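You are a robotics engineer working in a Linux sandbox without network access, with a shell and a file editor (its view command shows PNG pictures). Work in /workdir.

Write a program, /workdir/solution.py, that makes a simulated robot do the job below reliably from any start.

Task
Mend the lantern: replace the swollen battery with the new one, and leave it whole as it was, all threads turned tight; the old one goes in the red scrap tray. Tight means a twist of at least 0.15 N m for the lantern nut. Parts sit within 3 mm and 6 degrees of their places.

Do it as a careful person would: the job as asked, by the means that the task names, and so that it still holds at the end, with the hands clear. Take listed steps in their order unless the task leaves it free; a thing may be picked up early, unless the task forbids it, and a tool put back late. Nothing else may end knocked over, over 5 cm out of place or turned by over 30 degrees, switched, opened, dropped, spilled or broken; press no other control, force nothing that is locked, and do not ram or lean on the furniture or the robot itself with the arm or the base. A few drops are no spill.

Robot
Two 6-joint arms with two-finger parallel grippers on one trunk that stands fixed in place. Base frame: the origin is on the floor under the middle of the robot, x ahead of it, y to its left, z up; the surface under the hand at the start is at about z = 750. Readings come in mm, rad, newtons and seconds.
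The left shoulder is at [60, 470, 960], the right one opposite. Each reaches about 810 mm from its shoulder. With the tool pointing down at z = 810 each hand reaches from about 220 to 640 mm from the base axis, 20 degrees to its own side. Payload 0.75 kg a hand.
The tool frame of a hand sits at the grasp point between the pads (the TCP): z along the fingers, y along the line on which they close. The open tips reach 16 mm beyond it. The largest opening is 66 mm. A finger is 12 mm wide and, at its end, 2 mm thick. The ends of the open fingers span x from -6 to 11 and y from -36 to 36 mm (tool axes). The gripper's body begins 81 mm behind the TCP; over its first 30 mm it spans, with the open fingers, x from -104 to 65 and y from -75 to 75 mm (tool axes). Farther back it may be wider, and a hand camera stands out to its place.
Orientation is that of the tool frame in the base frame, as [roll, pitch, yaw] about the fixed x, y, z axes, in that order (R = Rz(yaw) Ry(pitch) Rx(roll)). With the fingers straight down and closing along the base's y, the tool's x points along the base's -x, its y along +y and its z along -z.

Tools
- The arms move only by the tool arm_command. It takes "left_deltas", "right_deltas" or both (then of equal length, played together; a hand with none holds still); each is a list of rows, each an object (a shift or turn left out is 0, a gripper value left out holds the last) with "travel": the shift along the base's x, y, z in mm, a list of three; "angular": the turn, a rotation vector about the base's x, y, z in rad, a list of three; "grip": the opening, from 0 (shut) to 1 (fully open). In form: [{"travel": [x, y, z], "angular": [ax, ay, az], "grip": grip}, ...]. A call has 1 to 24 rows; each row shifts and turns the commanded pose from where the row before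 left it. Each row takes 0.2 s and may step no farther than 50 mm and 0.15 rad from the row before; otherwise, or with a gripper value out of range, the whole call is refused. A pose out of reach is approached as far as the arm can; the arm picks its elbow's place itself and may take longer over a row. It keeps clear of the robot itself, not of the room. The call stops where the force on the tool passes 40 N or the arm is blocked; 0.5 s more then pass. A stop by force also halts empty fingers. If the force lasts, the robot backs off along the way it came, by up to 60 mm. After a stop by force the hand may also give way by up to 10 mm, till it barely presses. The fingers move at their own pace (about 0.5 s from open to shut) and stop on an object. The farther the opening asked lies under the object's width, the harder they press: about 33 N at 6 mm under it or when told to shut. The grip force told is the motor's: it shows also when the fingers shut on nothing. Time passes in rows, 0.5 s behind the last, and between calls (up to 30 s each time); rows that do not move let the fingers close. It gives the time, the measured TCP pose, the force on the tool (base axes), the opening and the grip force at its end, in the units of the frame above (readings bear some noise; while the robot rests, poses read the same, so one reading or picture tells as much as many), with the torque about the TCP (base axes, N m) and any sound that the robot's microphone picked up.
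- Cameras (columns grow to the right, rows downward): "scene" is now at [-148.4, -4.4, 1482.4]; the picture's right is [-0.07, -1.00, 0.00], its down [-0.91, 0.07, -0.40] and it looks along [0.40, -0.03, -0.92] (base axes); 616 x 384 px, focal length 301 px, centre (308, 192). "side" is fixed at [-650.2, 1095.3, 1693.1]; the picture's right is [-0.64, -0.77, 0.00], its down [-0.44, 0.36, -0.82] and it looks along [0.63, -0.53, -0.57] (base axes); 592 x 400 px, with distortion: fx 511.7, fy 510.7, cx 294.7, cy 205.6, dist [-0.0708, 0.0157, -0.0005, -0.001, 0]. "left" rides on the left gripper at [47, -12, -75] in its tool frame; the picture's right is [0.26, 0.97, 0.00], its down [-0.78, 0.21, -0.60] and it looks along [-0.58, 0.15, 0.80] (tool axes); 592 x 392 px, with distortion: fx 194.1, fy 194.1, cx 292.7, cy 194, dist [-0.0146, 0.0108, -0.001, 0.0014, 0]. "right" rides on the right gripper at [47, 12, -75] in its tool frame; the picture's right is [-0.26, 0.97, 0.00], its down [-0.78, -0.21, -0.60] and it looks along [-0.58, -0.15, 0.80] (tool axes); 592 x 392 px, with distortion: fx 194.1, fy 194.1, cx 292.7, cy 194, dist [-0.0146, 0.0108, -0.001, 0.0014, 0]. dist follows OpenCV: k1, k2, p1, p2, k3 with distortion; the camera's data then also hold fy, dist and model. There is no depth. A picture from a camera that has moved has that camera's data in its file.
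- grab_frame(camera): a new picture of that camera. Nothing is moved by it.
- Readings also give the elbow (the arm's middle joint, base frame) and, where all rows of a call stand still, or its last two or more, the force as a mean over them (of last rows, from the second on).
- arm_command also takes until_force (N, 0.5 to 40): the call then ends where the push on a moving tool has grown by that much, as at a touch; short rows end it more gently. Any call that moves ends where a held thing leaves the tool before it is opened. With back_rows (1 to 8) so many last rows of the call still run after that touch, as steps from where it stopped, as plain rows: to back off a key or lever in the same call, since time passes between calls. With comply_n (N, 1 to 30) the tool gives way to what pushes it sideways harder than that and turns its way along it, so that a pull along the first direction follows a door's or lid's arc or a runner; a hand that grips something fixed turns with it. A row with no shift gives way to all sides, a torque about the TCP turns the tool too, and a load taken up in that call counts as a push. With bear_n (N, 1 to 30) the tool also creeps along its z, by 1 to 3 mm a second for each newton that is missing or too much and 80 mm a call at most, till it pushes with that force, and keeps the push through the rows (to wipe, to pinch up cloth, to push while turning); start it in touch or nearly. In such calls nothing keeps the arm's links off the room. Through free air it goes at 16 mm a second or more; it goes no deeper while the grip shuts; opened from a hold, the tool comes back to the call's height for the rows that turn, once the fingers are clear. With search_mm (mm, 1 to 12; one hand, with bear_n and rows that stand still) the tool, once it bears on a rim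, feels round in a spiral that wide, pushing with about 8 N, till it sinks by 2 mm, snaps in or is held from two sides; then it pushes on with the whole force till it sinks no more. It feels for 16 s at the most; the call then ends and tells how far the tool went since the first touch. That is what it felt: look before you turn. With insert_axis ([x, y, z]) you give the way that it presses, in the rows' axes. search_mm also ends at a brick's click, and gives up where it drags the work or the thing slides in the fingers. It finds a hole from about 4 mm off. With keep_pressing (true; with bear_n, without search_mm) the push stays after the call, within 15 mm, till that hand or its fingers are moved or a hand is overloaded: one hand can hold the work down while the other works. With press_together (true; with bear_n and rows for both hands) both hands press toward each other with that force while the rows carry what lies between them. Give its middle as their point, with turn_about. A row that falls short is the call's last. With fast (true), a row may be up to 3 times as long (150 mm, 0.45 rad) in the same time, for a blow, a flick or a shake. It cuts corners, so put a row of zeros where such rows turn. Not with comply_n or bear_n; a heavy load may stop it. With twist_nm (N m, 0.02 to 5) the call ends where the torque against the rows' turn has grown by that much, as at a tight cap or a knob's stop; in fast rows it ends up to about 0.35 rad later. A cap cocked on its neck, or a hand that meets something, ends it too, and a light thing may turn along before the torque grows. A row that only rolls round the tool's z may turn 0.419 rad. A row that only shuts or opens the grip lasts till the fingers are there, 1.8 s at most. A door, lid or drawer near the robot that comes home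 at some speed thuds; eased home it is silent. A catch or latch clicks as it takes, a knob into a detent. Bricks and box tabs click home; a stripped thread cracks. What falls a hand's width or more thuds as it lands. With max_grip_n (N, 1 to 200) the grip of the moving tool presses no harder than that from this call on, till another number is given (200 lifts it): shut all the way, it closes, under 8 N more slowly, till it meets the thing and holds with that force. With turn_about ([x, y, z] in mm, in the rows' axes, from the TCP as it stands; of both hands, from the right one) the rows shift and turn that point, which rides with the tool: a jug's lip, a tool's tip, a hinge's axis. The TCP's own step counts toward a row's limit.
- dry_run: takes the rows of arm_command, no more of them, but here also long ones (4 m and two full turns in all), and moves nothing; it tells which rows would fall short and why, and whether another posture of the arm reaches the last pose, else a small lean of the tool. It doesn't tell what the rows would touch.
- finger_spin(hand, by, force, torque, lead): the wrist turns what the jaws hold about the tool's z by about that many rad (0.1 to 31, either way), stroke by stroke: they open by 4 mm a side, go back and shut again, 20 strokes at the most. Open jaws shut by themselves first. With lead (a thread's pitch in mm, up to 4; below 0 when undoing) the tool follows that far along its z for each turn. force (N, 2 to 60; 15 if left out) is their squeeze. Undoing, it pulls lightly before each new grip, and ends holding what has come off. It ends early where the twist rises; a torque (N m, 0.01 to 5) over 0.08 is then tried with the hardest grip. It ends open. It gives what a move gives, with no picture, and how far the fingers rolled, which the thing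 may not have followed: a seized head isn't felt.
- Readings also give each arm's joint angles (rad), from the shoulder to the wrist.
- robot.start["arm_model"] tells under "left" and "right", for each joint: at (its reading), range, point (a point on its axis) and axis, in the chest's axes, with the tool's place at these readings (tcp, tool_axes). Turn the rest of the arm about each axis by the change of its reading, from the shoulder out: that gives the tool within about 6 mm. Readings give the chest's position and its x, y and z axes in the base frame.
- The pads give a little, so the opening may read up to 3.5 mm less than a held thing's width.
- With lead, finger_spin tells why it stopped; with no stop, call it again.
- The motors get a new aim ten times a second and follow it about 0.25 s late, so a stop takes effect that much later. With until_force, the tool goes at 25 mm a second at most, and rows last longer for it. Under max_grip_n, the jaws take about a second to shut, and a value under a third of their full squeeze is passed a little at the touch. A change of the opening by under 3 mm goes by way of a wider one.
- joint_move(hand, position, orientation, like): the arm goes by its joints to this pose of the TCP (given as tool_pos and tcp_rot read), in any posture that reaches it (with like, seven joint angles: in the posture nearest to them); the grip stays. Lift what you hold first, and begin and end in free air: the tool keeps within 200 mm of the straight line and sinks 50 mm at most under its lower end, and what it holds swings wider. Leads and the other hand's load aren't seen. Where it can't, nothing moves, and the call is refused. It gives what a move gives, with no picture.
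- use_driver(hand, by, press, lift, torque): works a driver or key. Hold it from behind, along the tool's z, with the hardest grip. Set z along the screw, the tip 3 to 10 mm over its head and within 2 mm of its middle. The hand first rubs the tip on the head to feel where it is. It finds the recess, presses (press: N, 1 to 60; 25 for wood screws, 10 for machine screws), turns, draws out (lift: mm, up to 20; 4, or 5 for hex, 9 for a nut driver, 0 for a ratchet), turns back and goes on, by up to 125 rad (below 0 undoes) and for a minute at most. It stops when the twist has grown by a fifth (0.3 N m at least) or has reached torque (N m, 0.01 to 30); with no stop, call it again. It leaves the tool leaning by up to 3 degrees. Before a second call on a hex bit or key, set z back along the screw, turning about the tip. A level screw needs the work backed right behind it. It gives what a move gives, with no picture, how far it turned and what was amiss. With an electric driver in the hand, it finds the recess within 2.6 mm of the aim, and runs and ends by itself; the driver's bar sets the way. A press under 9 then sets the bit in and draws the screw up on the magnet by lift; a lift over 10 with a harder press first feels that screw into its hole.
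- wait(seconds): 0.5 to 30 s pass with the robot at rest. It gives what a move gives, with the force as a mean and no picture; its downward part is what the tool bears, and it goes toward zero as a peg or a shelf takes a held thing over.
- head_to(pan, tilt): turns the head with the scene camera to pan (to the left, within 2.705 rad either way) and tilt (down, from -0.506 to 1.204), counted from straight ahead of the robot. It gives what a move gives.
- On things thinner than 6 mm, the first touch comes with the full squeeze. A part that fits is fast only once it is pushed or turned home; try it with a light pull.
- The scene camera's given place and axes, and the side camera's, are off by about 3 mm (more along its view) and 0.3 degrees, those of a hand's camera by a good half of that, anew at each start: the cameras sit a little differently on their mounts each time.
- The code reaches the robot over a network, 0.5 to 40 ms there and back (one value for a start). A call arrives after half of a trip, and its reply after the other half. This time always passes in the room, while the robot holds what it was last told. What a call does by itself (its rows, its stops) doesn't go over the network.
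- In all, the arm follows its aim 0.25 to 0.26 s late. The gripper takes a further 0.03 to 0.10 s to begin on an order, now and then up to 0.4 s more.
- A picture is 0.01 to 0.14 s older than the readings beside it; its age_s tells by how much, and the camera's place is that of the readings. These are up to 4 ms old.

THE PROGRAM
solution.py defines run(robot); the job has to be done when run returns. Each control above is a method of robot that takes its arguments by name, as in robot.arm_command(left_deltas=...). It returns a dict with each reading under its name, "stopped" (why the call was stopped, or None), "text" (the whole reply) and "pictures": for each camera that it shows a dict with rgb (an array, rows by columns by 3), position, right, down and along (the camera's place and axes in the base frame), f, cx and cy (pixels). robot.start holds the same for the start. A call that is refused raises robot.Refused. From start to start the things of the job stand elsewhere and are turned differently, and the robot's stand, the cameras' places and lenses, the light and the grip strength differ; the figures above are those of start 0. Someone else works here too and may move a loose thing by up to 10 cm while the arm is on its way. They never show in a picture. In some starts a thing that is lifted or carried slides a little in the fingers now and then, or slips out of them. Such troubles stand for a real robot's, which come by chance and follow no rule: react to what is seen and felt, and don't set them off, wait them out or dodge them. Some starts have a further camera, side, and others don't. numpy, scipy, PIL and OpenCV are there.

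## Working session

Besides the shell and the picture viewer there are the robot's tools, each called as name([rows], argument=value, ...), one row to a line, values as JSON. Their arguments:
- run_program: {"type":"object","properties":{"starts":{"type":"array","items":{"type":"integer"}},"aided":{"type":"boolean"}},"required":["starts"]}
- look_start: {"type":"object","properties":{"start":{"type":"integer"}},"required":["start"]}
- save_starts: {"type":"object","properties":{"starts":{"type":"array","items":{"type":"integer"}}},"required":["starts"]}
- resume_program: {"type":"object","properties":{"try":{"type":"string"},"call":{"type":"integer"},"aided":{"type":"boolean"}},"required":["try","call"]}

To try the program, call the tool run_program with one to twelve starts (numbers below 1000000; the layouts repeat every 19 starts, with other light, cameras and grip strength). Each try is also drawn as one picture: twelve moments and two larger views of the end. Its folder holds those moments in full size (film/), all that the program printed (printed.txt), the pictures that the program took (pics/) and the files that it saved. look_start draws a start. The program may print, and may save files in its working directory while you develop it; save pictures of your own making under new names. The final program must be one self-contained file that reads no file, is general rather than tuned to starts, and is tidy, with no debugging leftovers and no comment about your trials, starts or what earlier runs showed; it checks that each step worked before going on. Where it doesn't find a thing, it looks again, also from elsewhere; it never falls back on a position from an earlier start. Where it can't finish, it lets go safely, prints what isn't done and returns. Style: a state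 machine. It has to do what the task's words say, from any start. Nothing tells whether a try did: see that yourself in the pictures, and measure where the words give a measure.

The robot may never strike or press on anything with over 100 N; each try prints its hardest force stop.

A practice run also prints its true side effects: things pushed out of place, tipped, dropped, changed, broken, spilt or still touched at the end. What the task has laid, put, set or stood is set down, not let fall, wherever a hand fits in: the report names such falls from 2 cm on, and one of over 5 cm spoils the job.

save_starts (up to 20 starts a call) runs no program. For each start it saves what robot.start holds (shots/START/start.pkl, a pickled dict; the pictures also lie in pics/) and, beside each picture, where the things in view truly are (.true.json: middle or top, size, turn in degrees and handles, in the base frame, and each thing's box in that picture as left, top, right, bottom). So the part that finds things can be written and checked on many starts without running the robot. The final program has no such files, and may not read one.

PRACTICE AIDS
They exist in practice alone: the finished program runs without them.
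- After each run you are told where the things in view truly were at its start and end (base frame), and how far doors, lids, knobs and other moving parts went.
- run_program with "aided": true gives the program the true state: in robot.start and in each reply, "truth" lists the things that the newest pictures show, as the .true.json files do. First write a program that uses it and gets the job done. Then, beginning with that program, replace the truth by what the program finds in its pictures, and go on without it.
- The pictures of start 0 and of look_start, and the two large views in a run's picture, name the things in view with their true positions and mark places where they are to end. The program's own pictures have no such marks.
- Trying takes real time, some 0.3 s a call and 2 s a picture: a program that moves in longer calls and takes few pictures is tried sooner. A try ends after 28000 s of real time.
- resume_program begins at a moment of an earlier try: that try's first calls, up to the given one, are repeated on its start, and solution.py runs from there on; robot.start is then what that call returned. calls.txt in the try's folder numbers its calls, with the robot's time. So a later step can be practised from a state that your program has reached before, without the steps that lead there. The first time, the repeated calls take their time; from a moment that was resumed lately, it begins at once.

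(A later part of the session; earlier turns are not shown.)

```bash
cd /workdir; cat src/d_world*
```

```text
# -------------------------------------------------------------------------------------- estimation

JOINT_PLAY = np.array([0.003, 0.003, 0.003, 0.015, 0.015, 0.015])


def cross_matrix(v):
    return np.cross(np.eye(3), v)


def nudged(T, change):
    return pose(T[:3, 3] + change[3:], turn(change[:3]) @ T[:3, :3])


def twist_matrix(axes, point):
    """Maps a turn about `point` and a shift, both given in `axes`, to a twist about the origin."""
    return np.block([[axes, np.zeros((3, 3))], [cross_matrix(point) @ axes, axes]])


class Frame:
    """An estimated pose that rides on a parent frame, or on none."""

    def __init__(self, world, anchor, spread, parent=None):
        self.world, self.anchor, self.parent = world, anchor, parent
        self.slots = world.allot(spread)

    def carrier(self):
        return self.parent.pose() if self.parent else np.eye(4)

    def local(self):
        return nudged(self.anchor, self.world.state[self.slots])

    def pose(self):
        return self.carrier() @ self.local()

    def jacobian(self):
        """The frame's twist for each change of the world's state."""
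        J = self.parent.jacobian() if self.parent else np.zeros((6, len(self.world.state)))
        J[:, self.slots] += twist_matrix(self.carrier()[:3, :3], self.pose()[:3, 3])
        return J


class Camera(Frame):
    """A camera's frame. It is oriented once it has seen the board."""

    oriented = False


class Thing(Frame):
    """A thing of the job. It stands free, sits on another thing or is held."""

    known = doubtful = has_fallen = False
    hints = ()    # how well and where the last search saw something like it

    def __init__(self, world, shape, level=FLOOR):
        super().__init__(world, np.eye(4), np.zeros(6))
        self.shape, self.name, self.level = shape, shape.name, level
        self.skin = np.concatenate([solid.skin() for solid in shape.solids] or [np.zeros((0, 3))])

    def family(self):
        return [self] + [thing for thing in self.world.things if thing.parent is self and thing.known]

    def points(self):
        return apply(self.pose(), self.skin)

    def loosen(self, spread):
        spread = np.array(spread, float)
        if not self.shape.period and not self.parent:
            spread[2] = 0
        self.world.covariance[self.slots, self.slots] += spread ** 2

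    def put(self, local, spread, parent=None):
        """Forgets the thing's pose and starts anew from this one."""
        world = self.world
        self.anchor, self.parent, self.known = local, parent, True
        world.state[self.slots] = world.covariance[self.slots, :] = world.covariance[:, self.slots] = 0
        self.loosen(spread)

    def lies(self):
        return self.pose()[2, 2] < 0.5

    def rest(self):
        """Of its poses over the ground, standing or toppled, the one that is most like its present one."""
        rests = [np.eye(4)] + [rest for rest, _ in self.shape.falls]
        return max(rests, key=lambda rest: rest[2, :3] @ self.pose()[2, :3])

    def lose(self):
        """Takes the thing to have landed in some way, somewhere near where it was."""
        self.put(self.pose(), SLIDING)
        self.known, self.doubtful, self.has_fallen = False, True, True

    def hand_over(self, parent, spread):
        """Lets the thing ride on another parent from where it is."""
        world, here, J = self.world, self.pose(), self.jacobian()
        self.parent = parent
        self.anchor, world.state[self.slots] = inverse(self.carrier()) @ here, 0
        change = np.eye(len(world.state))
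        change[self.slots] = np.linalg.solve(twist_matrix(self.carrier()[:3, :3], here[:3, 3]),
                                             J - parent.jacobian())
        world.covariance = change @ world.covariance @ change.T
        self.loosen(spread)


class World:
    """The Kalman filter over all frames, and the ways to see things in a picture."""

    def __init__(self):
        self.state, self.covariance, self.things = np.zeros(0), np.zeros((0, 0)), []
        self.board, self.tray = self.add(BOARD), self.add(TRAY, TABLE)
        self.base, self.deck, self.globe, self.nut, self.new, self.old = (
            self.add(shape) for shape in (BASE, DECK, GLOBE, NUT, NEW, OLD))
        self.green = self.base, self.deck, self.globe
        self.first_picture = self.changes = None    # the head's first picture, and where its last like one differs

    def add(self, shape, level=FLOOR):
        self.things.append(Thing(self, shape, level))
        return self.things[-1]

    def allot(self, spread):
        slots = len(self.state) + np.arange(len(spread))
        self.state = np.pad(self.state, (0, len(spread)))
        self.covariance = np.pad(self.covariance, (0, len(spread)))
        self.covariance[slots, slots] = np.square(spread)
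        return slots

    def save(self):
        return self.state.copy(), self.covariance.copy(), [(t.anchor, t.parent, t.known) for t in self.things]

    def restore(self, saved):
        self.state, self.covariance = saved[0].copy(), saved[1].copy()
        for thing, kept in zip(self.things, saved[2]):
            thing.anchor, thing.parent, thing.known = kept

    def on_board(self, points, margin=0.0):
        local = np.abs(apply(inverse(self.board.pose()), points))
        return (local[..., 0] < 210 - margin) & (local[..., 1] < 105 - margin)

    def note_changes(self, picture):
        self.first_picture = self.first_picture or picture
        self.changes = picture.changes(self.first_picture)

    def has_changed(self, points):
        picture = self.first_picture
        return picture.read(self.changes, picture.project(apply(inverse(picture.given), points)))

    def outline(self, picture, camera, things):
        """The features of these things, cut down to the edges that the picture should show."""
        eye, to_camera = camera.pose()[:3, 3], inverse(camera.pose())
        blockers = [(thing, inverse(thing.pose())) for thing in self.things[1:] if thing.known]
        items = []
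        for thing, feature in [(thing, feature) for thing in things for feature in thing.shape.features]:
            edges = moved(thing.pose(), feature.edges)
            sight, seen = unit(edges[:, 0] - eye), apply(to_camera, edges[:, 0])
            grazing = np.where(edges[:, 4].any(1), 0, 0.15)    # a flat mark is of no use when seen edge on
            facing, pixels = (sight[:, None] * edges[:, 3:]).sum(-1) < -grazing[:, None], picture.project(seen)
            keep = np.flatnonzero((facing[:, 0] != facing[:, 1]) & (seen[:, 2] > 20) & picture.shows(pixels)
                                  & (np.abs((sight * edges[:, 1]).sum(1)) < 0.93))
            if len(keep) < 6 or np.ptp(pixels, axis=0).max() < 4.5:
                continue
            keep = keep[::1 + int(1 / (np.median(np.linalg.norm(np.diff(pixels, axis=0), axis=1)) + 0.1))]
            beside = edges[keep, 0] + 1.2 * unit(edges[keep, 2])
            within = picture.project(apply(to_camera, edges[keep, 0] - 2 * feature.sign * unit(edges[keep, 2])))
            clear = ~picture.read(picture.glare, within) | (feature.channel == 'light')
            ground = eye + (beside - eye) * (FLOOR - eye[2]) / (beside[:, 2:] - eye[2])
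            if feature.against == BOARD.name:
                clear &= self.on_board(ground, 2)
            elif feature.against == 'table':
                clear &= ~self.on_board(ground, -2) & thing.has_fallen & (thing.parent is None)
            for other, to_other in blockers:
                entry = np.min([solid.entry(*apply(to_other, [eye]), apply(to_other, beside))
                                for solid in other.shape.solids], axis=0)
                clear &= entry > 1 - 1.5 / np.linalg.norm(beside - eye, axis=1)
                if feature.against in (BOARD.name, 'table') or feature.against == 'no green' and other in self.green:
                    clear &= np.isinf(entry)
                elif feature.against == other.name:
                    clear &= np.isfinite(entry)
            if clear.sum() >= 6:
                items.append((thing, feature._replace(edges=feature.edges[keep[clear]])))
        return items

    def fit(self, picture, camera, outline):
        """Corrects the state by the edges that `outline()` lists.

        Returns the share of those edges that were found where they belong, and how many there are.
        """
        prior, identity = self.state.copy(), np.eye(len(self.state))
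        for stage, share in enumerate((1, 0.6, 0.3, 0.1, 0)):
            if stage % 2 == 0:
                items = outline()
            if not items:
                return 0.0, 0
            terms = [self.measure(picture, camera, frame, feature, share) for frame, feature in items]
            linear = self.state.copy()
            for narrowing in (1, 0.8, 0.6, 0.5):
                information, pull = 0 * identity, 0 * prior
                for (_, feature), (rows, J, offset, found, reach, _) in zip(items, terms):
                    scale = np.maximum(0.3 * reach * narrowing, feature.blur)
                    miss = (offset - rows @ (J @ (self.state - linear))) / scale
                    weight = found / (scale * (1 + miss ** 2)) ** 2 * min(1, 20 / len(rows))
                    rows_1 = np.column_stack([rows, offset + rows @ (J @ (linear - prior))])
                    sums = weight @ rows_1    # blur widens or narrows each feature as a whole
                    moments = rows_1.T @ (rows_1 * weight[:, None]) - np.outer(sums, sums) / (weight.sum() + 20)
                    information += J.T @ moments[:6, :6] @ J
                    pull += J.T @ moments[:6, 6]
                posterior = np.linalg.solve(identity + self.covariance @ information, self.covariance)
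                self.state = prior + posterior @ pull
        self.covariance = (posterior + posterior.T) / 2
        shares = [np.mean(found & stepped & (np.abs(offset) < 0.6 + feature.blur))
                  for (_, feature), (_, _, offset, found, _, stepped) in zip(items, terms)]
        counts = [len(feature.edges) for _, feature in items]
        return np.average(shares, weights=np.minimum(counts, 30)), sum(counts)

    def measure(self, picture, camera, frame, feature, share):
        """Looks for a feature's edges, as far off as `share` of their uncertainty allows."""
        view = camera.pose()
        edges = moved(inverse(view) @ frame.pose(), feature.edges)
        pixels, normals = picture.trace(edges)
        slopes = ((picture.project(edges[:, :1] + 0.01 * np.eye(3)) - pixels[:, None]) * normals[:, None]).sum(-1)
        slopes = slopes @ view[:3, :3].T / 0.01
        rows = np.hstack([np.cross(apply(view, edges[:, 0]), slopes), slopes])
        J = frame.jacobian() - camera.jacobian()
        spread = np.sqrt(np.maximum((rows @ (J @ self.covariance @ J.T) * rows).sum(1), 0))
        reach = 1.6 + feature.blur + share * np.minimum(2.5 * spread, 30)
        offset, found = picture.find_edges(feature, pixels, normals, reach)
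        return rows, J, offset, found, reach, picture.has_step(feature, pixels, normals, np.full(len(pixels), 2.0))

    def seeds(self, picture, camera, thing, ground, height, channel):
        """The points at this height over the ground where the picture has the channel's colour."""
        grain, level = thing.shape.grain, TABLE if ground == 'table' else thing.level
        seeds = np.mgrid[150:760:grain, -600:600:grain, 0:1].reshape(3, -1).T + Z * (level + height)
        if ground == 'table':
            seeds = seeds[~self.on_board(seeds) & self.on_board(seeds, -160) & self.has_changed(seeds)]
        elif thing is not self.board:
            margin = -330 if thing is self.tray else 0 if thing.has_fallen or channel == 'dark' else -40
            seeds = seeds[self.on_board(seeds, margin)]
        pixels = picture.project(apply(inverse(camera.pose()), seeds))
        coloured = picture.read(picture.channels[channel], pixels) > CHANNELS[channel].level
        return seeds[picture.shows(pixels) & coloured]

    def guesses(self, picture, camera, thing, ground):
        """The few poses of a thing and its riders, free on this ground, that suit the picture's colours best."""
        to_camera, shape = inverse(camera.pose()), thing.shape
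        riders = [(t.shape, np.eye(4) if t is thing else t.local()) for t in thing.family()
                  if t is thing or t not in (self.old, self.new)]
        features = [(feature._replace(edges=feature.edges[::2 + len(feature.edges) // 100]), local)
                    for rider, local in riders for feature in rider.features[:None if rider.falls else 1]
                    if feature.against in (ground, None, 'no green')]
        top, on_top = max(riders, key=lambda rider: rider[1][2, 3])
        size = np.linalg.norm(shape.features[0].edges[:, 0, :2], axis=1).max()
        found = []
        for rest, marks in [(np.eye(4), top.marks), *shape.falls * thing.has_fallen]:
            for mark, channel in marks:
                mark = apply(on_top, mark)
                seeds = self.seeds(picture, camera, thing, ground, apply(rest, mark)[2], channel)
                for yaw in np.arange(0, shape.period or 1e-9, min(0.25, 1.2 * shape.grain / size + 0.03)):
                    spin = upright((0, 0, 0), yaw) @ rest
                    places = seeds - apply(spin, mark)
                    shifts = places @ to_camera[:3, :3].T
                    hits, shown = sum(picture.support(feature, to_camera @ spin @ local, shifts, shape.grain)
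                                      for feature, local in features)
                    share = hits / (shown + 6)
                    found += [(share[k], shifted(spin, places[k])) for k in np.argsort(-share)[:6]]
        best = []
        for score, guess in sorted(found, key=lambda item: -item[0])[:60 + 140 * thing.has_fallen]:
            if (len(best) < 4 + 2 * thing.has_fallen and score > 0.15
                    and all(apart(guess, T) > 10 or angle_between(guess, T) > 0.6 for T in best)
                    and self.has_room(thing, guess, -6) and not self.is_twin(picture, camera, thing, guess)):
                best.append(guess)
        return best

    def find_leaflet(self, picture, camera):
        """How far left of the board's middle the white leaflet begins: at the board's end, if that can't be seen."""
        board, steps = self.board.pose(), np.arange(222, 340, 2)
        points = [[(x * np.sign(board[1, 0]), y, TABLE - FLOOR) for x in steps] for y in range(-70, 71, 10)]
        light = picture.read(picture.channels['light'], picture.project(apply(inverse(camera.pose()) @ board, points)))
        white = light > (np.median(light.min(1)) + np.median(light[:, -10:])) / 2 + 5
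        return np.percentile(steps[white.argmax(1)], 15) - 3

    def has_room(self, thing, T, least):
        """Whether the thing could be at this pose without running into another that stands free."""
        points = apply(T, np.vstack([thing.skin, thing.skin.mean(0)])) if thing.shape.solids else thing.skin
        return all(room(other.shape.solids, other.pose(), points) > least for other in self.things[2:]
                   if other.known and not other.parent and not other.doubtful and other is not thing)

    def is_twin(self, picture, camera, thing, T):
        """Whether it is the other loose battery that shows at this pose of a lost one: the old one has yellowed."""
        tint = np.mean(picture.read(picture.tint, picture.project(apply(inverse(camera.pose()) @ T, CORE))))
        are_loose = all(not each.parent and (each.known or each.has_fallen) for each in (self.old, self.new))
        return are_loose and thing.has_fallen and thing is (self.new if tint > -0.025 else self.old)

    def in_view(self, picture, camera, thing):
        """Whether the thing's middle should lie in the picture."""
        middle = apply(inverse(camera.pose()) @ thing.pose(), thing.skin.mean(0))
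        return middle[2] > 20 and np.all(np.abs(picture.project(middle) / picture.centre - 1) < 0.97)

    def second_tries(self, picture, camera, thing):
        """Other starts for a fit, as (the score under which it is worth trying, its handicap, its setup)."""
        if thing is self.board:
            for slack in (1, 2.5) if camera.parent else ():    # the arm's joints may have shifted within their play
                yield 0.95 - 0.1 * slack, 0.04 * slack, partial(camera.parent.loosen, slack * JOINT_PLAY)
            for way in sorted(np.mgrid[-1:2, -1:2, -1:2].reshape(3, -1).T, key=np.linalg.norm)[1:]:
                if camera.parent and not camera.oriented:
                    yield 0.8, 0.1, partial(camera.parent.tilt, 0.09 * way)
            return
        play = thing.shape.grip.play if thing.parent else SLIDING
        for slack in (1, 3) if self.in_view(picture, camera, thing) else ():
            yield 1 - 0.1 * slack, 0.04 * slack, partial(thing.loosen, slack * play)
        flips = [(axis, height) for axis in (X, Y) for height in (LABEL, 31) if thing.lies()] + [(Z, 0)]
        for axis, height in flips if thing in (self.old, self.new) else ():    # label and case look the same either way
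            flip = pose(Z * height, turn(axis * np.pi)) @ pose(Z * -height)
            yield 0.9, 0.1, partial(thing.put, thing.local() @ flip, play / 2, thing.parent)
        for slide in (8, 16, 24, 32) if thing.parent else ():    # a held thing may have slid down in the fingers
            local = inverse(thing.carrier()) @ raised(thing.pose(), -slide)
            yield 0.72, 0.08, partial(thing.put, local, 2 * play, thing.parent)

    def locate(self, picture, camera, thing, search=False):
        """Updates a thing and its riders from the picture. Tells whether the picture shows it."""
        def attempt(handicap, enough=20):
            nonlocal best, outcome
            share, count = self.fit(picture, camera, lambda: self.outline(picture, camera, parts))
            score = share * min(1, count / enough) - handicap * max(1, 60 / (count + 1))
            if score > best and (not search or self.has_room(thing, thing.pose(), -4)):
                best, outcome = score, self.save()
            self.restore(before)
            return share, count

        best, before, outcome, thing.hints = 0, self.save(), None, []
        parts = [thing] + [rider for rider in thing.family()[1:] if thing is not self.tray]    # scrap may lie anyhow
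        expected = attempt(0)[1] if thing.known else 0
        for worth, handicap, set_up in self.second_tries(picture, camera, thing) if thing.known else ():
            if best < worth:
                set_up()
                attempt(handicap)
        grounds = (BOARD.name, 'table')[:1 + thing.has_fallen] if search and best < 0.72 else ()
        for ground, guess in [(ground, T) for ground in grounds for T in self.guesses(picture, camera, thing, ground)]:
            period, change = thing.shape.period or 1e-6, yaw_of(thing.pose()) - yaw_of(guess)
            guess = guess @ upright((0, 0, 0), period * round(change / period))    # the nearest yaw that looks alike
            lies, strayed = guess[2, 2] < 0.5, thing.has_fallen * min(1, apart(guess, thing.pose()) / 250)
            thing.put(guess, ASKEW if lies else SLIDING * [1, 1, 2, *[thing.shape.grain / 3] * 3])
            share, _ = attempt(0.1 + 0.05 * strayed, 35 if not lies else 100 if ground == 'table' else 50)
            thing.hints.append((share, apply(guess, thing.shape.marks[0][0] * Z / 2)))
        if best < (0.45 if search or thing is self.board else 0.3):
            thing.doubtful |= (best < 0.13 and expected >= 30 and not thing.parent
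                               and thing is not self.board and self.in_view(picture, camera, thing))
            return False
        self.restore(outcome)
        thing.doubtful = False
        return True

    def fills_tray(self, picture, camera):
        """Whether something that is not red lies in the scrap tray."""
        points = np.mgrid[-44:45:4, -44:45:4, 18:19].reshape(3, -1).T
        pixels = picture.project(apply(inverse(camera.pose()) @ self.tray.pose(), points))
        warm = picture.read(picture.channels['warm'], pixels)
        return np.mean(warm < 0.3 * np.percentile(warm, 75)) > 0.03
```

```bash
cd /workdir; cat src/e_arm* src/f_plan*
```

```text
# -------------------------------------------------------------------------------------------- arms

JOINTS = [0, 1, 3, 4, 5, 6]    # the moving joints among the seven that are read
FULL_GAP = 66.0
WRIST = 199.7    # from the wrist's middle to the TCP
REACH = 598.0    # from the shoulder to the wrist's middle
BEND = 2.08    # the greatest angle between the forearm and the tool
ROLL = 2.8    # the last joint's range, either way
STILL = dict(travel=[0, 0, 0])
DRIFT = np.array([0.002, 0.002, 0.002, 0.8, 0.8, 0.8])    # what the model of an arm's errors misses


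class Setback(Exception):
    """A step did not work out. The job goes on from a fresh look."""


class Doubt(Setback):
    """A setback after which a thing has to be found anew."""

    def __init__(self, thing, message):
        super().__init__(message)
        thing.doubtful = True


class Linkage:
    """An arm's joints, with their estimated errors: the tool's true pose for any readings."""

    def __init__(self, world, start, side):
        model, chest = start['arm_model'][side], np.array(start['chest position'])
        self.zero, self.points, self.axes = (np.array(model[key], float)[JOINTS] for key in ('at', 'point', 'axis'))
        self.points, self.axes = self.points + chest, unit(self.axes)
        self.home = pose(model['tcp'] + chest, nearest_rotation(np.transpose(model['tool_axes'])))
        self.shoulder, self.angles, self.world = self.points[1], self.zero, world
        self.offsets = world.allot(np.zeros(6))
        T, twists = self.chain(self.unchain(pose((400, 0.2 * self.shoulder[1], 900), DOWN), self.zero))
        slopes = twists[3:] - cross_matrix(T[:3, 3]) @ twists[:3]    # the errors turn the tool more than they shift it
        world.covariance[np.ix_(self.offsets, self.offsets)] = np.linalg.inv(np.eye(6) / 0.06 ** 2
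                                                                              + slopes.T @ slopes / 6 ** 2)
        self.stand = world.allot(np.full(3, 3.0))
        self.drift = world.allot(DRIFT)

    def chain(self, angles):
        """The tool's pose at these exact angles, and each joint's twist."""
        T, axes, points = np.eye(4), [], []
        for axis, point, angle in zip(self.axes, self.points, angles - self.zero):
            axes.append(T[:3, :3] @ axis)
            points.append(apply(T, point))
            R = turn(axis * angle)
            T = T @ pose(point - R @ point, R)
        return T @ self.home, np.hstack([axes, np.cross(points, axes)]).T

    def unchain(self, goal, angles):
        """The exact angles near these that give the pose."""
        for _ in range(25):
            T, twists = self.chain(angles)
            J = np.vstack([twists[:3] * 300, twists[3:] - cross_matrix(T[:3, 3]) @ twists[:3]])
            miss = np.r_[turn_of(goal @ inverse(T)) * 300, goal[:3, 3] - T[:3, 3]]
            if np.abs(miss).max() < 0.02:
                break
            step = np.linalg.solve(J.T @ J + np.eye(6), J.T @ miss)
            angles = angles + step * min(1, 0.2 / np.abs(step).max())
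        return angles

    def errors(self):
        state = self.world.state
        return state[self.offsets], state[self.drift] + np.r_[0, 0, 0, state[self.stand]]

    def pose(self):
        offsets, drift = self.errors()
        return nudged(self.chain(self.angles + offsets)[0], drift)

    def solve(self, goal, near):
        """The readings at which the tool is truly at the goal."""
        offsets, drift = self.errors()
        return self.unchain(nudged(goal, -drift), near + offsets) - offsets

    def jacobian(self):
        T, twists = self.chain(self.angles + self.errors()[0])
        J = np.zeros((6, len(self.world.state)))
        J[:, self.offsets] = twists
        J[3:, self.stand] = np.eye(3)
        J[:, self.drift] = twist_matrix(np.eye(3), T[:3, 3])
        return J

    def loosen(self, spread):
        self.world.covariance[self.offsets, self.offsets] += np.square(spread)

    def tilt(self, by):
        """Takes the tool to be turned by this much more than was thought."""
        angles = self.angles + self.errors()[0]
        goal = nudged(self.chain(angles)[0], np.r_[by, 0, 0, 0])
        self.world.state[self.offsets] += self.unchain(goal, angles) - angles

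    def wander(self, distance):
        """Lets the drift fade and grow unknown as the tool moves on."""
        world, kept = self.world, np.exp(-0.03 - distance / 400)
        world.state[self.drift] *= kept
        world.covariance[self.drift, :] *= kept
        world.covariance[:, self.drift] *= kept
        world.covariance[self.drift, self.drift] += (1 - kept ** 2) * DRIFT ** 2


class Arm:
    """Moves one tool to true poses, leading each joint by what its friction makes it lag."""

    def __init__(self, robot, world, side):
        self.robot, self.side, self.load, self.views = robot, side, None, 0
        self.parked = self.pressing = False
        self.opening = FULL_GAP    # the gap with which the fingers last went round something
        self.tool = Linkage(world, robot.start, side)
        self.learned = np.zeros((2, 6))
        self.take(robot.start)
        self.command = self.last_view = self.reading
        mount = inverse(self.reading) @ Picture(robot.start['pictures'][side]).given
        self.camera = Camera(world, mount, [0.003] * 3 + [2.0] * 3, self.tool)

    def take(self, reply):
        side = self.side
        axes = Rotation.from_euler('xyz', reply[side + '_tcp_rot']).as_matrix()
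        self.reading, self.joints = pose(reply[side + '_tool_pos'], axes), reply[side + '_joint angles']
        self.tool.angles = self.tool.unchain(self.reading, np.array(self.joints)[JOINTS])
        self.gap, self.stopped = reply[side + '_finger_gap'], reply.get('stopped')
        self.twist, self.fell_short = reply[side + '_wrist_torque'][2], 'out of reach' in reply.get('text', '')

    def picture(self):
        step = inverse(self.last_view) @ self.reading
        self.tool.wander(np.linalg.norm(step[:3, 3]) + 30 * np.linalg.norm(turn_of(step)))
        self.last_view, self.views = self.reading, self.views + 1
        return Picture(self.robot.grab_frame(camera=self.side)['pictures'][self.side])

    def pose(self):
        return self.tool.pose()

    def wrist(self, T):
        """From the shoulder to the wrist, with the tool at T."""
        return T[:3, 3] - WRIST * T[:3, 2] - self.tool.shoulder

    def heading(self, T):
        """The bearing of the arm and the roll of its wrist, with the tool at T."""
        x, y, _ = self.wrist(T)
        return np.arctan2(y, x), wrap(yaw_of(T[:3, :3] @ DOWN) - np.arctan2(y, x))

    def forearm(self, T):
        """The forearm's direction, with the tool at T."""
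        wrist = self.wrist(T)
        slope = np.arcsin(unit(wrist)[2]) - np.arccos(min(1, np.linalg.norm(wrist) / (REACH + 8)))
        return unit(wrist * [1, 1, 0]) * np.cos(slope) + Z * np.sin(slope)

    def bend(self, T):
        return np.arccos(self.forearm(T) @ T[:3, 2])

    def drawn_in(self, T):
        x, y, z = self.wrist(T)
        return shifted(T, np.array([x, y, 0]) * min(0, np.sqrt(REACH ** 2 - z ** 2) / np.hypot(x, y) - 1))

    def in_reach(self, T):
        """The pose, drawn level towards the shoulder and turned towards the forearm as far as the joints need it."""
        T = self.drawn_in(T)
        ease = unit(np.cross(T[:3, 2], self.forearm(T))) * max(0, self.bend(T) - BEND)
        return self.drawn_in(pose(T[:3, 3], turn(ease) @ T[:3, :3]))

    def path(self, start, goal, step):
        """Poses along the straight way, easing in and out, with the wrist rolling within its range."""
        yaws = [sum(self.heading(T)) for T in (start, goal)]
        a, b = (np.r_[T[:3, 3], turn_of(turn(-Z * yaw) @ T[:3, :3] @ DOWN), yaw] for T, yaw in zip((start, goal), yaws))
        count = int(max(np.linalg.norm((b - a)[:3]) / step, np.linalg.norm((b - a)[3:]) / 0.13)) + 1
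        shares = np.cumsum([0.5] + [1] * (count - 1) + [0.5]) / count if count > 1 else [1]
        return [self.in_reach(pose(v[:3], turn(Z * v[6]) @ turn(v[3:6]) @ DOWN))
                for v in (a + (b - a) * share for share in shares)]

    def lag(self, way):
        """By how much each joint's aim has to lead it, moving this way (-1, 0 or 1)."""
        sag = 8.3e-5 * np.linalg.norm(self.wrist(self.reading)[:2])
        ahead, back = self.learned + [[0.003, 0.002, 0.002, 0.004, 0.007, 0.005],
                                      [-0.003, -0.004 - sag, -0.018, -0.004, -0.007, -0.005]]
        return (ahead + back) / 2 + way * (ahead - back) / 2

    def send(self, rows):
        """Plays rows. The robot's command stays where a row fell short, or at the measured pose after a stop."""
        self.parked = False
        for k in range(0, len(rows), 24):
            before = self.tool.angles
            self.take(self.robot.arm_command(**{self.side + '_deltas': rows[k:k + 24]}))
            if self.stopped or self.fell_short:
                lag = self.lag(np.sign(self.tool.angles - before))
                self.command = self.reading if self.stopped else self.tool.chain(self.tool.angles + lag)[0]
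                break

    def rows_to(self, aim, shift=0.0):
        """The rows that take the command to these joint angles, and on by a shift."""
        goal = shifted(self.tool.chain(aim)[0], shift)
        travel, angular = goal[:3, 3] - self.command[:3, 3], turn_of(goal @ inverse(self.command))
        count = int(max(np.linalg.norm(travel) / 48, np.linalg.norm(angular) / 0.148)) + 1
        self.command, self.pressing = goal, False
        return [dict(travel=(travel / count).tolist(), angular=(angular / count).tolist()) for _ in range(count)]

    def line(self, goal, step=30.0, gap=None, free=True):
        """Moves straight to a true pose. `free` says that nothing will be touched on the way."""
        angles, rows = self.tool.angles, []
        for T in self.path(self.pose(), goal, step):
            following = self.tool.solve(T, angles)
            way = np.sign(following - angles) * (np.abs(following - angles) > 0.0008)
            angles = np.where(way, following, angles)
            rows += self.rows_to(angles + self.lag(way))
        if gap is not None:
            rows[0]['grip'], self.opening = gap / FULL_GAP, gap
        self.send(rows + [STILL])
        if self.stopped or self.fell_short and not self.is_at(self.in_reach(goal), 15, 15):
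            raise Setback(f'the {self.side} arm did not get there: {self.stopped or "out of reach"}')
        if free and not self.fell_short:
            short = np.clip(0.25 * (angles - self.tool.angles), -0.002, 0.002)
            self.learned = np.clip(self.learned + short * [way > 0, way < 0], -0.015, 0.015)

    def is_at(self, goal, level, height=2.0):
        here = self.pose()
        return (apart(here, goal) < level and abs(here[2, 3] - goal[2, 3]) < height
                and angle_between(goal, here) < 0.012 * level)

    def settle(self, goal, level):
        """Corrects in free air until the tool is this near to the goal, or as near as it gets."""
        for _ in range(6):
            if not self.is_at(self.in_reach(goal), level):
                self.line(goal)

    def bear(self, force=0.0, lean=0.0):
        """Rows that make the tool press down with about this force and lean towards a shift, or rest."""
        lever = np.linalg.norm(self.wrist(self.reading)[:2])
        push = np.array([0, lever / 265e3, 290 / 227e3, 0, 0, 0]) * force
        rows = self.rows_to(self.tool.angles + self.lag(np.array([0, force > 0, 0, 0, 0, 0])) + push, lean)
        self.pressing = force > 0
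        return rows

    def roll(self, yaw, rate=0.41):
        """Rows that turn only the wrist's last joint, by this angle about the upward vertical."""
        count = int(abs(yaw) / rate) + 1
        vector = -self.command[:3, 2] * yaw
        self.command = pose(self.command[:3, 3], turn(vector) @ self.command[:3, :3])
        return [dict(angular=(vector / count).tolist()) for _ in range(count)]

    def clamps(self, thing):
        """Whether the fingers stand as far apart as they do on this thing."""
        return any(abs(self.gap - width) < 4 for width in thing.shape.grip.widths)

    def grip(self, gap):
        self.send([dict(grip=min(1.0, gap / FULL_GAP))])

    def rest_at(self, position):
        """Goes by the joints to a pose nearby that is given outright, so that the command is exactly known."""
        self.take(self.robot.joint_move(hand=self.side, position=list(position), orientation=[np.pi, 0.0, np.pi],
                                        like=list(self.joints)))
        self.command, self.parked = self.reading if self.stopped else pose(position, DOWN), True


# ---------------------------------------------------------------------------------------- planning

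# A place for a thing: its pose on what it will rest on (None: the work place), and how far above
# that pose the thing is free of it.
Place = namedtuple('Place', 'local parent rise')
Move = namedtuple('Move', 'arm hold place')
TRUNK = np.mgrid[104:165:20, -450:601:12, 837:838].reshape(3, -1).T    # the robot keeps its hands out of this edge


def first(option):
    return option[0]


def pose_of(place):
    return place.parent.pose() @ place.local if place.parent else place.local


def holds_of(thing):
    """The tool's poses in the frame of a thing that it holds, as (cost, hold) pairs."""
    grip = thing.shape.grip
    for rank, yaw in enumerate(grip.yaws):
        for lean in (0.8, 1.2, 1.57, 1.95, 2.3) if thing.lies() else grip.leans:
            for slant in {lean, -lean}:
                axes, off = turn(Z * yaw) @ DOWN @ turn(Y * slant), slant - grip.best_lean
                if thing.lies():
                    yield from ((abs(z - 34) / 6, pose(Z * z - 15 * axes[:, 2], axes)) for z in (20, 37, 48))
                else:
                    cost = rank // 2 * bool(thing.shape.period) + max(-3 * off, 10 * off) + 6 * (lean > 0.5)
                    yield cost, pose(Z * grip.height - grip.pivot * (axes[:, 2] + Z * (1 - lean / 2)), axes)


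def shortfall(value, least, wish):
    """A cost that is 0 from `wish` up, grows to 1 at `least` and is infinite under that."""
    return np.inf if value < least else max(0, (wish - value) / (wish - least)) ** 2


class Planner:
    """Chooses arms, grips, free spots and clear ways."""

    def __init__(self, world, arms):
        self.world, self.arms = world, arms
        self.leaflet = 220.0    # its distance from the board's middle
        self.slack = 0    # by how much the usual margins may be cut
        self.failures = []    # the arms and tool poses with which a grip or a fit has failed

    def wall(self):
        """Points on a wall that stands in for the leaflet at the board's left end."""
        board = self.world.board.pose()
        points = np.mgrid[0:1, -120:121:15, 0:271:15].reshape(3, -1).T + X * self.leaflet * np.sign(board[1, 0])
        return apply(board, points)

    def obstacles(self, *ignored):
        return np.concatenate([TRUNK, self.wall()] + [thing.points() for thing in self.world.things
                                                      if thing.known and thing not in ignored])

    def judge(self, thing, parent, slack=0, ignored=None):
        """A function for the cost of taking or leaving the thing at a place on this parent, infinite if none."""
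        snug, slack = 1 - slack, slack + self.slack
        near = [other for other in parent.family() if other is not thing] if parent else []
        around, beneath = self.obstacles(thing, ignored, *near), [other.points() for other in near]
        gripper, most_lean = gripper_solids(thing.shape.grip.opening), 0.5 if parent is self.world.base else 1.05

        def effort(arm, hold, place):
            T = pose_of(place) @ hold
            cost = (3 * shortfall(REACH - np.linalg.norm(arm.wrist(raised(T, place.rise))), -slack, 30)
                    + 3 * shortfall(np.linalg.norm(arm.wrist(T)[:2]), 200, 280)
                    + 3 * shortfall(ROLL - abs(arm.heading(T)[1]) + min(0, -0.9 - T[2, 2]), -slack / 25, ROLL)
                    + shortfall(most_lean - np.arccos(min(1, -T[2, 2])), 0, 0.06)
                    + shortfall(apply(T, [(-104, 0, -81), (65, 0, -68)])[:, 2].min() - FLOOR, 15, 40)
                    + 4 * sum(by is arm and apart(T, P) < 15 and angle_between(T, P) < 0.15 for by, P in self.failures)
                    + 2 * shortfall(arm.bend(T), 0.35, 0.55)
                    + 2 * shortfall(BEND - arm.bend(raised(T, max(place.rise, 40))), 0, 0.25))
            if cost < np.inf and beneath:
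                cost += 3 * shortfall(room(gripper, T, np.concatenate(beneath)), snug, 9)
            for lift in (0, 40, 80):
                if cost < np.inf:
                    P = arm.in_reach(raised(T, lift))
                    cost += 4 * shortfall(min(room(gripper, P, around),
                                              room(thing.shape.solids, P @ inverse(hold), around) + 3), 4 - slack, 25)
            return cost
        return effort

    def holds(self, thing, places, ignored=None):
        """The ways to hold a thing at one of these places, as (cost, arm, hold), each arm's best first."""
        effort, options = self.judge(thing, places[0].parent, ignored=ignored), []
        for arm in self.arms:
            found = [(cost + min(effort(arm, hold, place) for place in places), arm, hold)
                     for cost, hold in holds_of(thing)]
            options += sorted((option for option in found if option[0] < np.inf), key=first)[:16]
        return options

    def move(self, thing, holds, places, afterwards, slack):
        """The best way to take a thing by one of these holds to one of these (cost, place) pairs, or None.

        `afterwards(place)` is what a place will cost later on.
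        """
        effort = self.judge(thing, places[0][1].parent, slack)
        options = [(taking + leaving + arm.parked, Move(arm, hold, place))
                   for taking, arm, hold in holds for leaving, place in places]
        best, least, tried, later = None, np.inf, 0, {}
        for cost, move in sorted(options, key=first):
            if cost >= least or tried > 400:
                break
            if afterwards and id(move.place) not in later:
                later[id(move.place)] = afterwards(move.place)
            cost += later.get(id(move.place), 0)
            if cost < least:
                cost += effort(*move)
                tried += cost < np.inf
            if cost < least:
                best, least = move, cost
        return best

    def onward_cost(self, thing, places):
        """A function for the cost of taking the thing on from a spot to one of these places."""
        holds, effort = self.holds(thing, places), self.judge(thing, None)
        return lambda spot: min((cost + effort(arm, hold, spot) for cost, arm, hold in holds), default=np.inf)

    def hindrance(self, thing, other):
        """A function for how much harder it gets to take the other thing, with this one on a spot."""
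        holds = sorted(self.holds(other, [Place(other.pose(), None, 20)], thing), key=first)[:4]
        gripper = gripper_solids(other.shape.grip.opening)

        def extra(spot):
            points = apply(spot.local, thing.skin)
            return min([15] + [cost - holds[0][0] + 4 * shortfall(room(gripper, other.pose() @ hold, points), 8, 28)
                               for cost, _, hold in holds])
        return extra if holds and not other.parent else None

    def spots(self, thing, rest=np.eye(4), later=()):
        """Free places on the board, as (cost, place) pairs, that leave room for the things set aside later."""
        world, board = self.world, self.world.board.pose()
        taken = [apply(inverse(board), other.points())[:, :2] for other in world.things[1:]
                 if other.known and other is not thing and not other.parent]
        grid = np.mgrid[-190:191:10, -90:91:10].reshape(2, -1).T
        places = apply(board, np.column_stack([grid, 0 * grid[:, 0]]))
        far = np.array([np.linalg.norm(places[:, :2] - arm.tool.shoulder[:2], axis=1) for arm in self.arms])
        for item in (*later, thing):
            is_battery, tree, options = item in (world.old, world.new), cKDTree(np.concatenate(taken)), []
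            foot = apply(rest, item.skin) if item is thing else item.skin
            foot = foot[ConvexHull(foot[:, :2]).vertices]
            foot = np.concatenate([foot + share * (np.roll(foot, 1, 0) - foot) for share in (0, 0.33, 0.67)])
            reach = np.clip(((far.max(0) if is_battery else far[0]) - 510) / 50, 0, None) ** 2
            for yaw in np.arange(8) * np.pi / 4 if item.shape.period else [0]:
                outline = grid[:, None] + apply(upright((0, 0, 0), yaw), foot)[:, :2]
                gap = np.minimum(tree.query(outline)[0].min(1), tree.query(grid)[0] - 10)
                rim = ([210, 105] - np.abs(outline)).min((1, 2))
                cost = (8 * np.clip(1 - gap / (70 if item is world.nut else 40), 0, None) ** 2 + reach
                        + 3 * np.clip(1 - rim / 25, 0, None) ** 2 + np.minimum(gap, 100) / 100)
                cost += 4 * np.clip(1 - np.linalg.norm(places[:, :2] - world.base.pose()[:2, 3], axis=1) / 150, 0, None)
                options += [(cost[k], k, yaw, outline[k]) for k in np.flatnonzero((gap > 7) & (rim > 9))]
            options.sort(key=first)
            taken += [option[3] for option in options[:1]]
        count = (500 if thing.shape.period else 50) * (6 if thing.lies() or self.slack else 1)
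        return [(cost, Place(upright(places[k], yaw_of(board) + yaw + extra) @ rest, None, 20))
                for cost, k, yaw, _ in options[:count]
                for extra in ([0] if thing.shape.period else np.arange(8) * np.pi / 4)]

    def route(self, arm, goal, gap):
        """The two corners of the lowest clear way to the goal: up, across and down."""
        start, load = arm.pose(), arm.load
        points, gripper = self.obstacles(load), gripper_solids(gap)
        lowest = max(start[2, 3], goal[2, 3], FLOOR + (0 if load or arm.is_at(goal, 30, np.inf) else 190))
        for height in np.arange(lowest, max(lowest + 1, 1110), 12):
            corners = [arm.in_reach(raised(T, height - T[2, 3])) for T in (start, goal)]
            way = arm.path(*corners, 12)
            if (all(room(gripper, T, points) > 10 for T in way)
                    and (not load or all(room(load.shape.solids, T @ load.local(), points) > 16 for T in way))):
                break
        return corners

    def sweep(self, arm, position, gap):
        """The widest range of yaws through which the tool can roll here, or None."""
        bearing = arm.heading(pose(position, DOWN))[0]
        yaws = bearing + np.linspace(-2.65, 2.65, 54)
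        points, gripper = self.obstacles(*self.world.base.family(), self.world.nut), gripper_solids(gap)
        rooms = np.array([room(gripper, pose(position, turn(Z * yaw) @ DOWN), points) for yaw in yaws])
        for margin in (15, 5, -5, -15):
            ends = np.flatnonzero(np.diff(np.r_[0, rooms > margin, 0])).reshape(-1, 2)
            begin, end = max(ends, key=np.ptp, default=(0, 0))
            if end - begin > 20:
                return yaws[begin], yaws[end - 1]
        return None
```

```bash
cd /workdir; cat src/g_hands*
```

```text
# ---------------------------------------------------------------------------------------- handling

PARKS = dict(left=(300.0, 430.0, 1100.0), right=(300.0, -430.0, 1100.0))
GAZES = ((0.1, 0.95), (0.4, 0.85), (-0.3, 1.05))    # the head's pan and tilt
OVERVIEWS = (('left', 60, 0), ('right', -90, 0), ('left', 110, -1.2), ('right', -150, 1.2), ('left', 0, 1.5),
             ('right', -60, -1.5))    # a hand, its place left of the board's middle and its yaw
SIDESTEPS = ((0, 0, 0), (40, 0, 0), (0, -40, 0), (-35, 15, 0), (30, -30, 30))    # against glare
NEAR = 40.0    # how far above a grip the hand takes its last look
NUDGES = [upright((x, y, 0), yaw) for x, y, yaw in (    # offsets for one try after another at a snug fit
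    (0, 0, 0), (0, 0, 0), (1, 0, 0.02), (-1, 0, -0.02), (0, 1, -0.02), (0, -1, 0.02),
    (1.5, 1.5, 0), (-1.5, -1.5, 0), (1.5, -1.5, 0.04), (-1.5, 1.5, -0.04))]


class Hands:
    """Looking, going, taking and putting down, each with its own check."""

    def __init__(self, robot):
        self.robot, self.world = robot, World()
        self.head = Camera(self.world, np.eye(4), [0.005] * 3 + [3, 3, 4])
        self.arms = self.left, self.right = [Arm(robot, self.world, side) for side in PARKS]
        self.planner = Planner(self.world, self.arms)
        self.seats = {}    # each part's place in the lantern
        self.view = None    # the last picture and its camera

    # Looking

    def study(self, picture, camera, wanted):
        """Updates all that the picture shows and searches it for the wanted things. Returns what was seen."""
        world, seen, self.view = self.world, [], (picture, camera)
        for thing in world.things:
            if not thing.parent and (thing.known or thing in wanted) and (camera.oriented or thing is world.board):
                if world.locate(picture, camera, thing, thing in wanted):
                    seen += thing.family()
                    camera.oriented = True
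        return seen

    def look(self, arm, *wanted):
        if arm.load and not arm.clamps(arm.load):
            raise Setback(f'the {arm.load.name} has left the fingers')
        picture, world, held = arm.picture(), self.world, []
        if arm.views <= 3 and arm.gap > FULL_GAP - 2:
            world.fit(picture, arm.camera, lambda: [(arm.tool, Feature(finger_edges(arm.gap), 'light', -1))])
        for hull in finger_hulls(arm.gap):
            picture.cover(apply(inverse(arm.camera.local()), hull))
        if arm.load:
            arm.load.loosen(arm.load.shape.grip.play / 3)
            held = [arm.load] * world.locate(picture, arm.camera, arm.load)
            for solid in arm.load.shape.solids:
                picture.cover(apply(inverse(arm.camera.pose()) @ arm.load.pose(), solid.skin()))
        return held + self.study(picture, arm.camera, wanted)

    def gaze(self, pan, tilt, *wanted):
        """Looks with the head, with both arms out of its way."""
        for arm in (self.right, self.left):
            self.park(arm)
        self.robot.head_to(pan=pan, tilt=tilt)
        picture = Picture(self.robot.grab_frame(camera='scene')['pictures']['scene'])
        self.head.anchor = picture.given
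        if (pan, tilt) == GAZES[0]:
            self.world.note_changes(picture)
        return self.study(picture, self.head, wanted)

    def hover(self, arm, goal, *wanted):
        """Looks from a pose above all things."""
        self.cross(arm, arm.in_reach(goal), FULL_GAP)
        arm.line(arm.in_reach(goal))
        return self.look(arm, *wanted)

    def overview(self, side, left, yaw, *wanted):
        goal = pose(self.world.board.pose()[:3, 3] + (-50, left, 270), turn(Z * yaw) @ DOWN)
        return self.hover(getattr(self, side), goal, *wanted)

    def orient(self, arm):
        """Shows the board to a hand's camera that has not seen it yet."""
        for view in OVERVIEWS:
            if view[0] == arm.side and not arm.camera.oriented:
                self.overview(*view)
        if not arm.camera.oriented:
            raise Setback(f'the {arm.side} camera does not find the board')

    def look_down(self, point, *wanted):
        """Looks down on a point with the free hand that is best placed for it, from another side at each try."""
        goal = pose((point[0] - 25, min(point[1], self.world.board.pose()[1, 3] + 150), FLOOR + 190), DOWN)
        goal = shifted(goal, SIDESTEPS[self.planner.slack])
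        arm = min((arm for arm in self.arms if not arm.load),
                  key=lambda arm: np.linalg.norm(arm.wrist(goal)) + 100 * arm.parked)
        self.orient(arm)
        return self.hover(arm, goal, *wanted)

    def find(self, *things):
        """Looks with the head, then with the hands from several sides, until all these things are seen."""
        looks = [partial(self.gaze, *way) for way in GAZES]
        looks += [partial(self.overview, *view) for view in OVERVIEWS if not getattr(self, view[0]).load]
        missing, tried = list(things), []
        for look in looks:
            if missing and (self.world.board.known or look.func == self.gaze):
                seen = look(*missing)
                missing = [thing for thing in missing
                           if not (self.confirm(thing, tried) if thing.has_fallen else thing in seen)]
        if missing:
            raise Setback('not found: ' + ', '.join(thing.name for thing in missing))

    def confirm(self, thing, tried):
        """Looks down on where a lost thing seems to be, and on untried places where something like it showed.

        From afar, other things may line up to its shape.
        """
        points = [thing.points().mean(0)] if thing.known else []
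        for _, point in sorted(thing.hints, key=first, reverse=True):
            if len(points) < 2 and all(np.linalg.norm(point - other) > 60 for other in tried + points):
                points.append(point)
        for point in points:
            if thing in self.look_down(point, thing):
                return True
            tried.append(point)
            thing.lose()
        return False

    def peer(self, thing, places, spread):
        """Looks down on the lantern and returns the one of these places in it that shows the thing, or None."""
        def score(place):
            world.restore(saved)
            thing.put(place.local, spread, place.parent)
            return world.fit(*self.view, lambda: world.outline(*self.view, [thing]))[0]

        world = self.world
        self.look_down(world.base.pose()[:3, 3])
        saved = world.save()
        best = max(places, key=score)
        if score(best) < (0.5 if thing in world.green else 0.36):
            world.restore(saved)
            return None
        thing.doubtful = False
        return best

    # Going

    def park(self, arm):
        if not arm.parked:
            here, goal = arm.pose(), pose(PARKS[arm.side], DOWN)
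            arm.line(raised(here, max(0, goal[2, 3] - here[2, 3])))
            arm.line(goal, 40)
            arm.rest_at(PARKS[arm.side])

    def cross(self, arm, goal, gap=None):
        """Goes up and across until it is over the goal, with the other arm out of the way."""
        self.park(self.left if arm is self.right else self.right)
        up, over = self.planner.route(arm, goal, gap or arm.gap)
        if up[2, 3] > arm.pose()[2, 3] + 3:
            arm.line(raised(arm.pose(), up[2, 3] - arm.pose()[2, 3]), 20, free=False)
        arm.line(over, gap=gap)

    def follow(self, arm, goal, needed=None):
        """Looks again and returns the goal, unless a needed thing is gone or the goal has changed too much."""
        before = goal()
        if needed not in self.look(arm) + [None]:
            raise Doubt(needed.parent or needed, f'the {needed.name} is not where it was')
        if apart(before, goal()) > 18 or angle_between(before, goal()) > 0.35:
            raise Setback('the goal has moved')
        return goal()

    def travel(self, arm, goal, gap=None):
        """Crosses over to the goal and comes down to it, unless something in view is no longer in its place."""
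        self.cross(arm, goal(), gap)
        if not arm.is_at(goal(), 8, 15):
            aim = self.follow(arm, goal)
            for thing in self.world.things[1:]:
                if thing.doubtful:
                    raise Setback(f'the {thing.name} has moved')
            arm.line(aim)

    def align(self, arm, goal, needed, level):
        """Looks and corrects until the tool is this near to the goal."""
        for _ in range(4):
            aim = self.follow(arm, goal, needed)
            was_near = arm.is_at(arm.in_reach(aim), 4 * level, 6)
            arm.settle(aim, level)
            if was_near:
                return

    def lower(self, arm, goal, start, end, give=4):
        """Goes down in stages, to the end or until it lags by `give`. Returns its height over the goal."""
        for lift in np.linspace(start, end, int(abs(start - end) / 6) + 2)[1:]:
            arm.line(raised(goal, lift), 4, free=False)
            height = arm.pose()[2, 3] - goal[2, 3]
            if height > lift + give:
                break
        return height

    # Taking and putting down

    def holder(self, thing):
        return next((arm for arm in self.arms if arm.load is thing), None)

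    def place_of(self, thing):
        return Place(thing.local(), thing.parent, self.seats[thing].rise if thing.parent is self.world.base else 20)

    def reach_round(self, arm, thing, hold):
        """Brings the open fingers round a thing."""
        def goal(lift=0.0):
            return raised(thing.pose() @ hold, lift)

        self.orient(arm)
        self.travel(arm, lambda: goal(NEAR), thing.shape.grip.opening)
        self.align(arm, lambda: goal(NEAR), thing, 1.5)
        arm.line(goal(22), 10)
        if self.lower(arm, goal(), 22, 0, 8) > 8:
            self.planner.failures.append((arm, goal()))
            raise Doubt(thing, f'the fingers were held up over the {thing.name}')
        self.align(arm, goal, thing, 1.0)

    def close_on(self, arm, thing):
        arm.grip(0)
        if not arm.clamps(thing):
            self.planner.failures.append((arm, arm.pose()))
            raise Doubt(thing, f'the fingers closed to {arm.gap} mm on the {thing.name}')
        if thing.parent:
            thing.parent.loosen(SLIDING / 3)

    def take(self, arm, thing, hold):
        """Grips a thing and lifts it clear. If it slides in the fingers, it is put back."""
        self.reach_round(arm, thing, hold)
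        self.close_on(arm, thing)
        place = self.place_of(thing)
        thing.hand_over(arm.tool, thing.shape.grip.play)
        arm.load, gripped = thing, thing.local()
        arm.line(raised(arm.pose(), place.rise), 8, free=False)
        if place.parent:
            place.parent.loosen(SLIDING / 2)
        if thing not in self.look(arm):
            raise Setback(f'the {thing.name} is not well in hand')
        if (arm.pose() @ gripped - thing.pose())[2, 3] > 6:
            self.put_down(arm, place)
            raise Setback(f'the {thing.name} slid in the fingers')

    def seat(self, arm, place, depth=10):
        """Lowers the load to its place, and tries anew where it is held up. Tells whether it got there."""
        def goal(lift, nudge=np.eye(4)):
            return raised(pose_of(place) @ nudge, lift) @ inverse(thing.local())

        def height():
            return (thing.pose() - pose_of(place))[2, 3]

        thing, level = arm.load, 0.6 if place.parent is self.world.base else 2.5
        if apart(thing.pose(), pose_of(place)) > 4:
            self.travel(arm, lambda: goal(place.rise))
        for nudge in NUDGES:
            if height() > place.rise - 7:
                lift = place.rise
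                self.align(arm, lambda: goal(lift, nudge), place.parent, level)
            else:    # part of the way in, where each further sideways move would drag the lantern along
                lift = height()
                arm.line(goal(lift, nudge), free=False)
            if self.planner.judge(thing, place.parent, slack=6)(arm, inverse(thing.local()), place) == np.inf:
                raise Setback(f'the place for the {thing.name} is no longer free')
            self.lower(arm, goal(0, nudge), lift, -depth)
            if place.parent:
                place.parent.loosen(SLIDING / 3)
            self.look(arm)
            if height() < 2:
                return True
            arm.line(raised(arm.pose(), 6), 4, free=False)
        self.planner.failures.append((arm, goal(0)))
        return False

    def let_go(self, arm, place):
        thing, here = arm.load, arm.load.pose()
        arm.send(arm.bear())
        arm.grip(thing.shape.grip.opening)
        arm.load = None
        if place.parent is self.world.base:
            thing.put(place.local, SEATED * 3, place.parent)
        else:
            there = pose_of(place)
            here = pose((*here[:2, 3], there[2, 3]), turn(Z * yaw_of(here @ inverse(there))) @ there[:3, :3])
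            thing.put(inverse(place.parent.pose()) @ here if place.parent else here, SLIDING / 2, place.parent)

    def put_down(self, arm, place):
        """Leaves the load at its place, if it goes there. Tells whether it did."""
        thing = arm.load
        if not self.seat(arm, place):
            return False
        self.let_go(arm, place)
        arm.line(raised(arm.pose(), NEAR), 10, free=False)
        if thing not in self.look(arm):
            raise Doubt(thing.parent or thing, f'the {thing.name} is not where it was put')
        return True

    def carry(self, thing, places, afterwards=None):
        """Takes a thing to one of the places that `places()` offers. Tells whether it got there."""
        def plan(holds, slack):
            options = places()
            return options and self.planner.move(thing, holds, options, afterwards, slack)

        arm = self.holder(thing)
        if not arm:
            move = plan(self.planner.holds(thing, [self.place_of(thing)]), 0)
            if not move:
                return False
            arm = move.arm
            self.take(arm, thing, move.hold)
        move = plan([(0, arm, inverse(thing.local()))], 3)
        return bool(move) and self.put_down(arm, move.place)

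    def set_aside(self, thing, later=(), afterwards=None):
        """Puts a thing on a free spot of the board, leaving room for the later ones if it can."""
        afterwards = afterwards or self.planner.hindrance(thing, self.world.new)
        for spared in (later, ()):
            if self.carry(thing, lambda: self.planner.spots(thing, thing.rest(), spared), afterwards):
                return
        message = f'no arm can bring the {thing.name} to a free spot'
        raise Setback(message) if thing.parent else Doubt(thing, message)

    def make_room(self, thing):
        """Moves a part away that keeps the fingers from a thing."""
        world, here = self.world, [self.place_of(thing)]
        if not self.holder(thing) and not self.planner.holds(thing, here):
            for other in (world.nut, world.globe, world.deck, world.new):
                if other is not thing and not other.parent and self.planner.holds(thing, here, other):
                    return self.set_aside(other, afterwards=self.planner.hindrance(other, thing))

    def deliver(self, thing, places):
        """Takes a thing to one of these places, by way of a spot on the board where one grip can't do it."""
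        self.make_room(thing)
        for _ in range(3):
            if self.carry(thing, lambda: places):
                return
            self.set_aside(thing, afterwards=self.planner.onward_cost(thing, [place for _, place in places[:16]]))
        raise Setback(f'no arm can bring the {thing.name} to its place')
```

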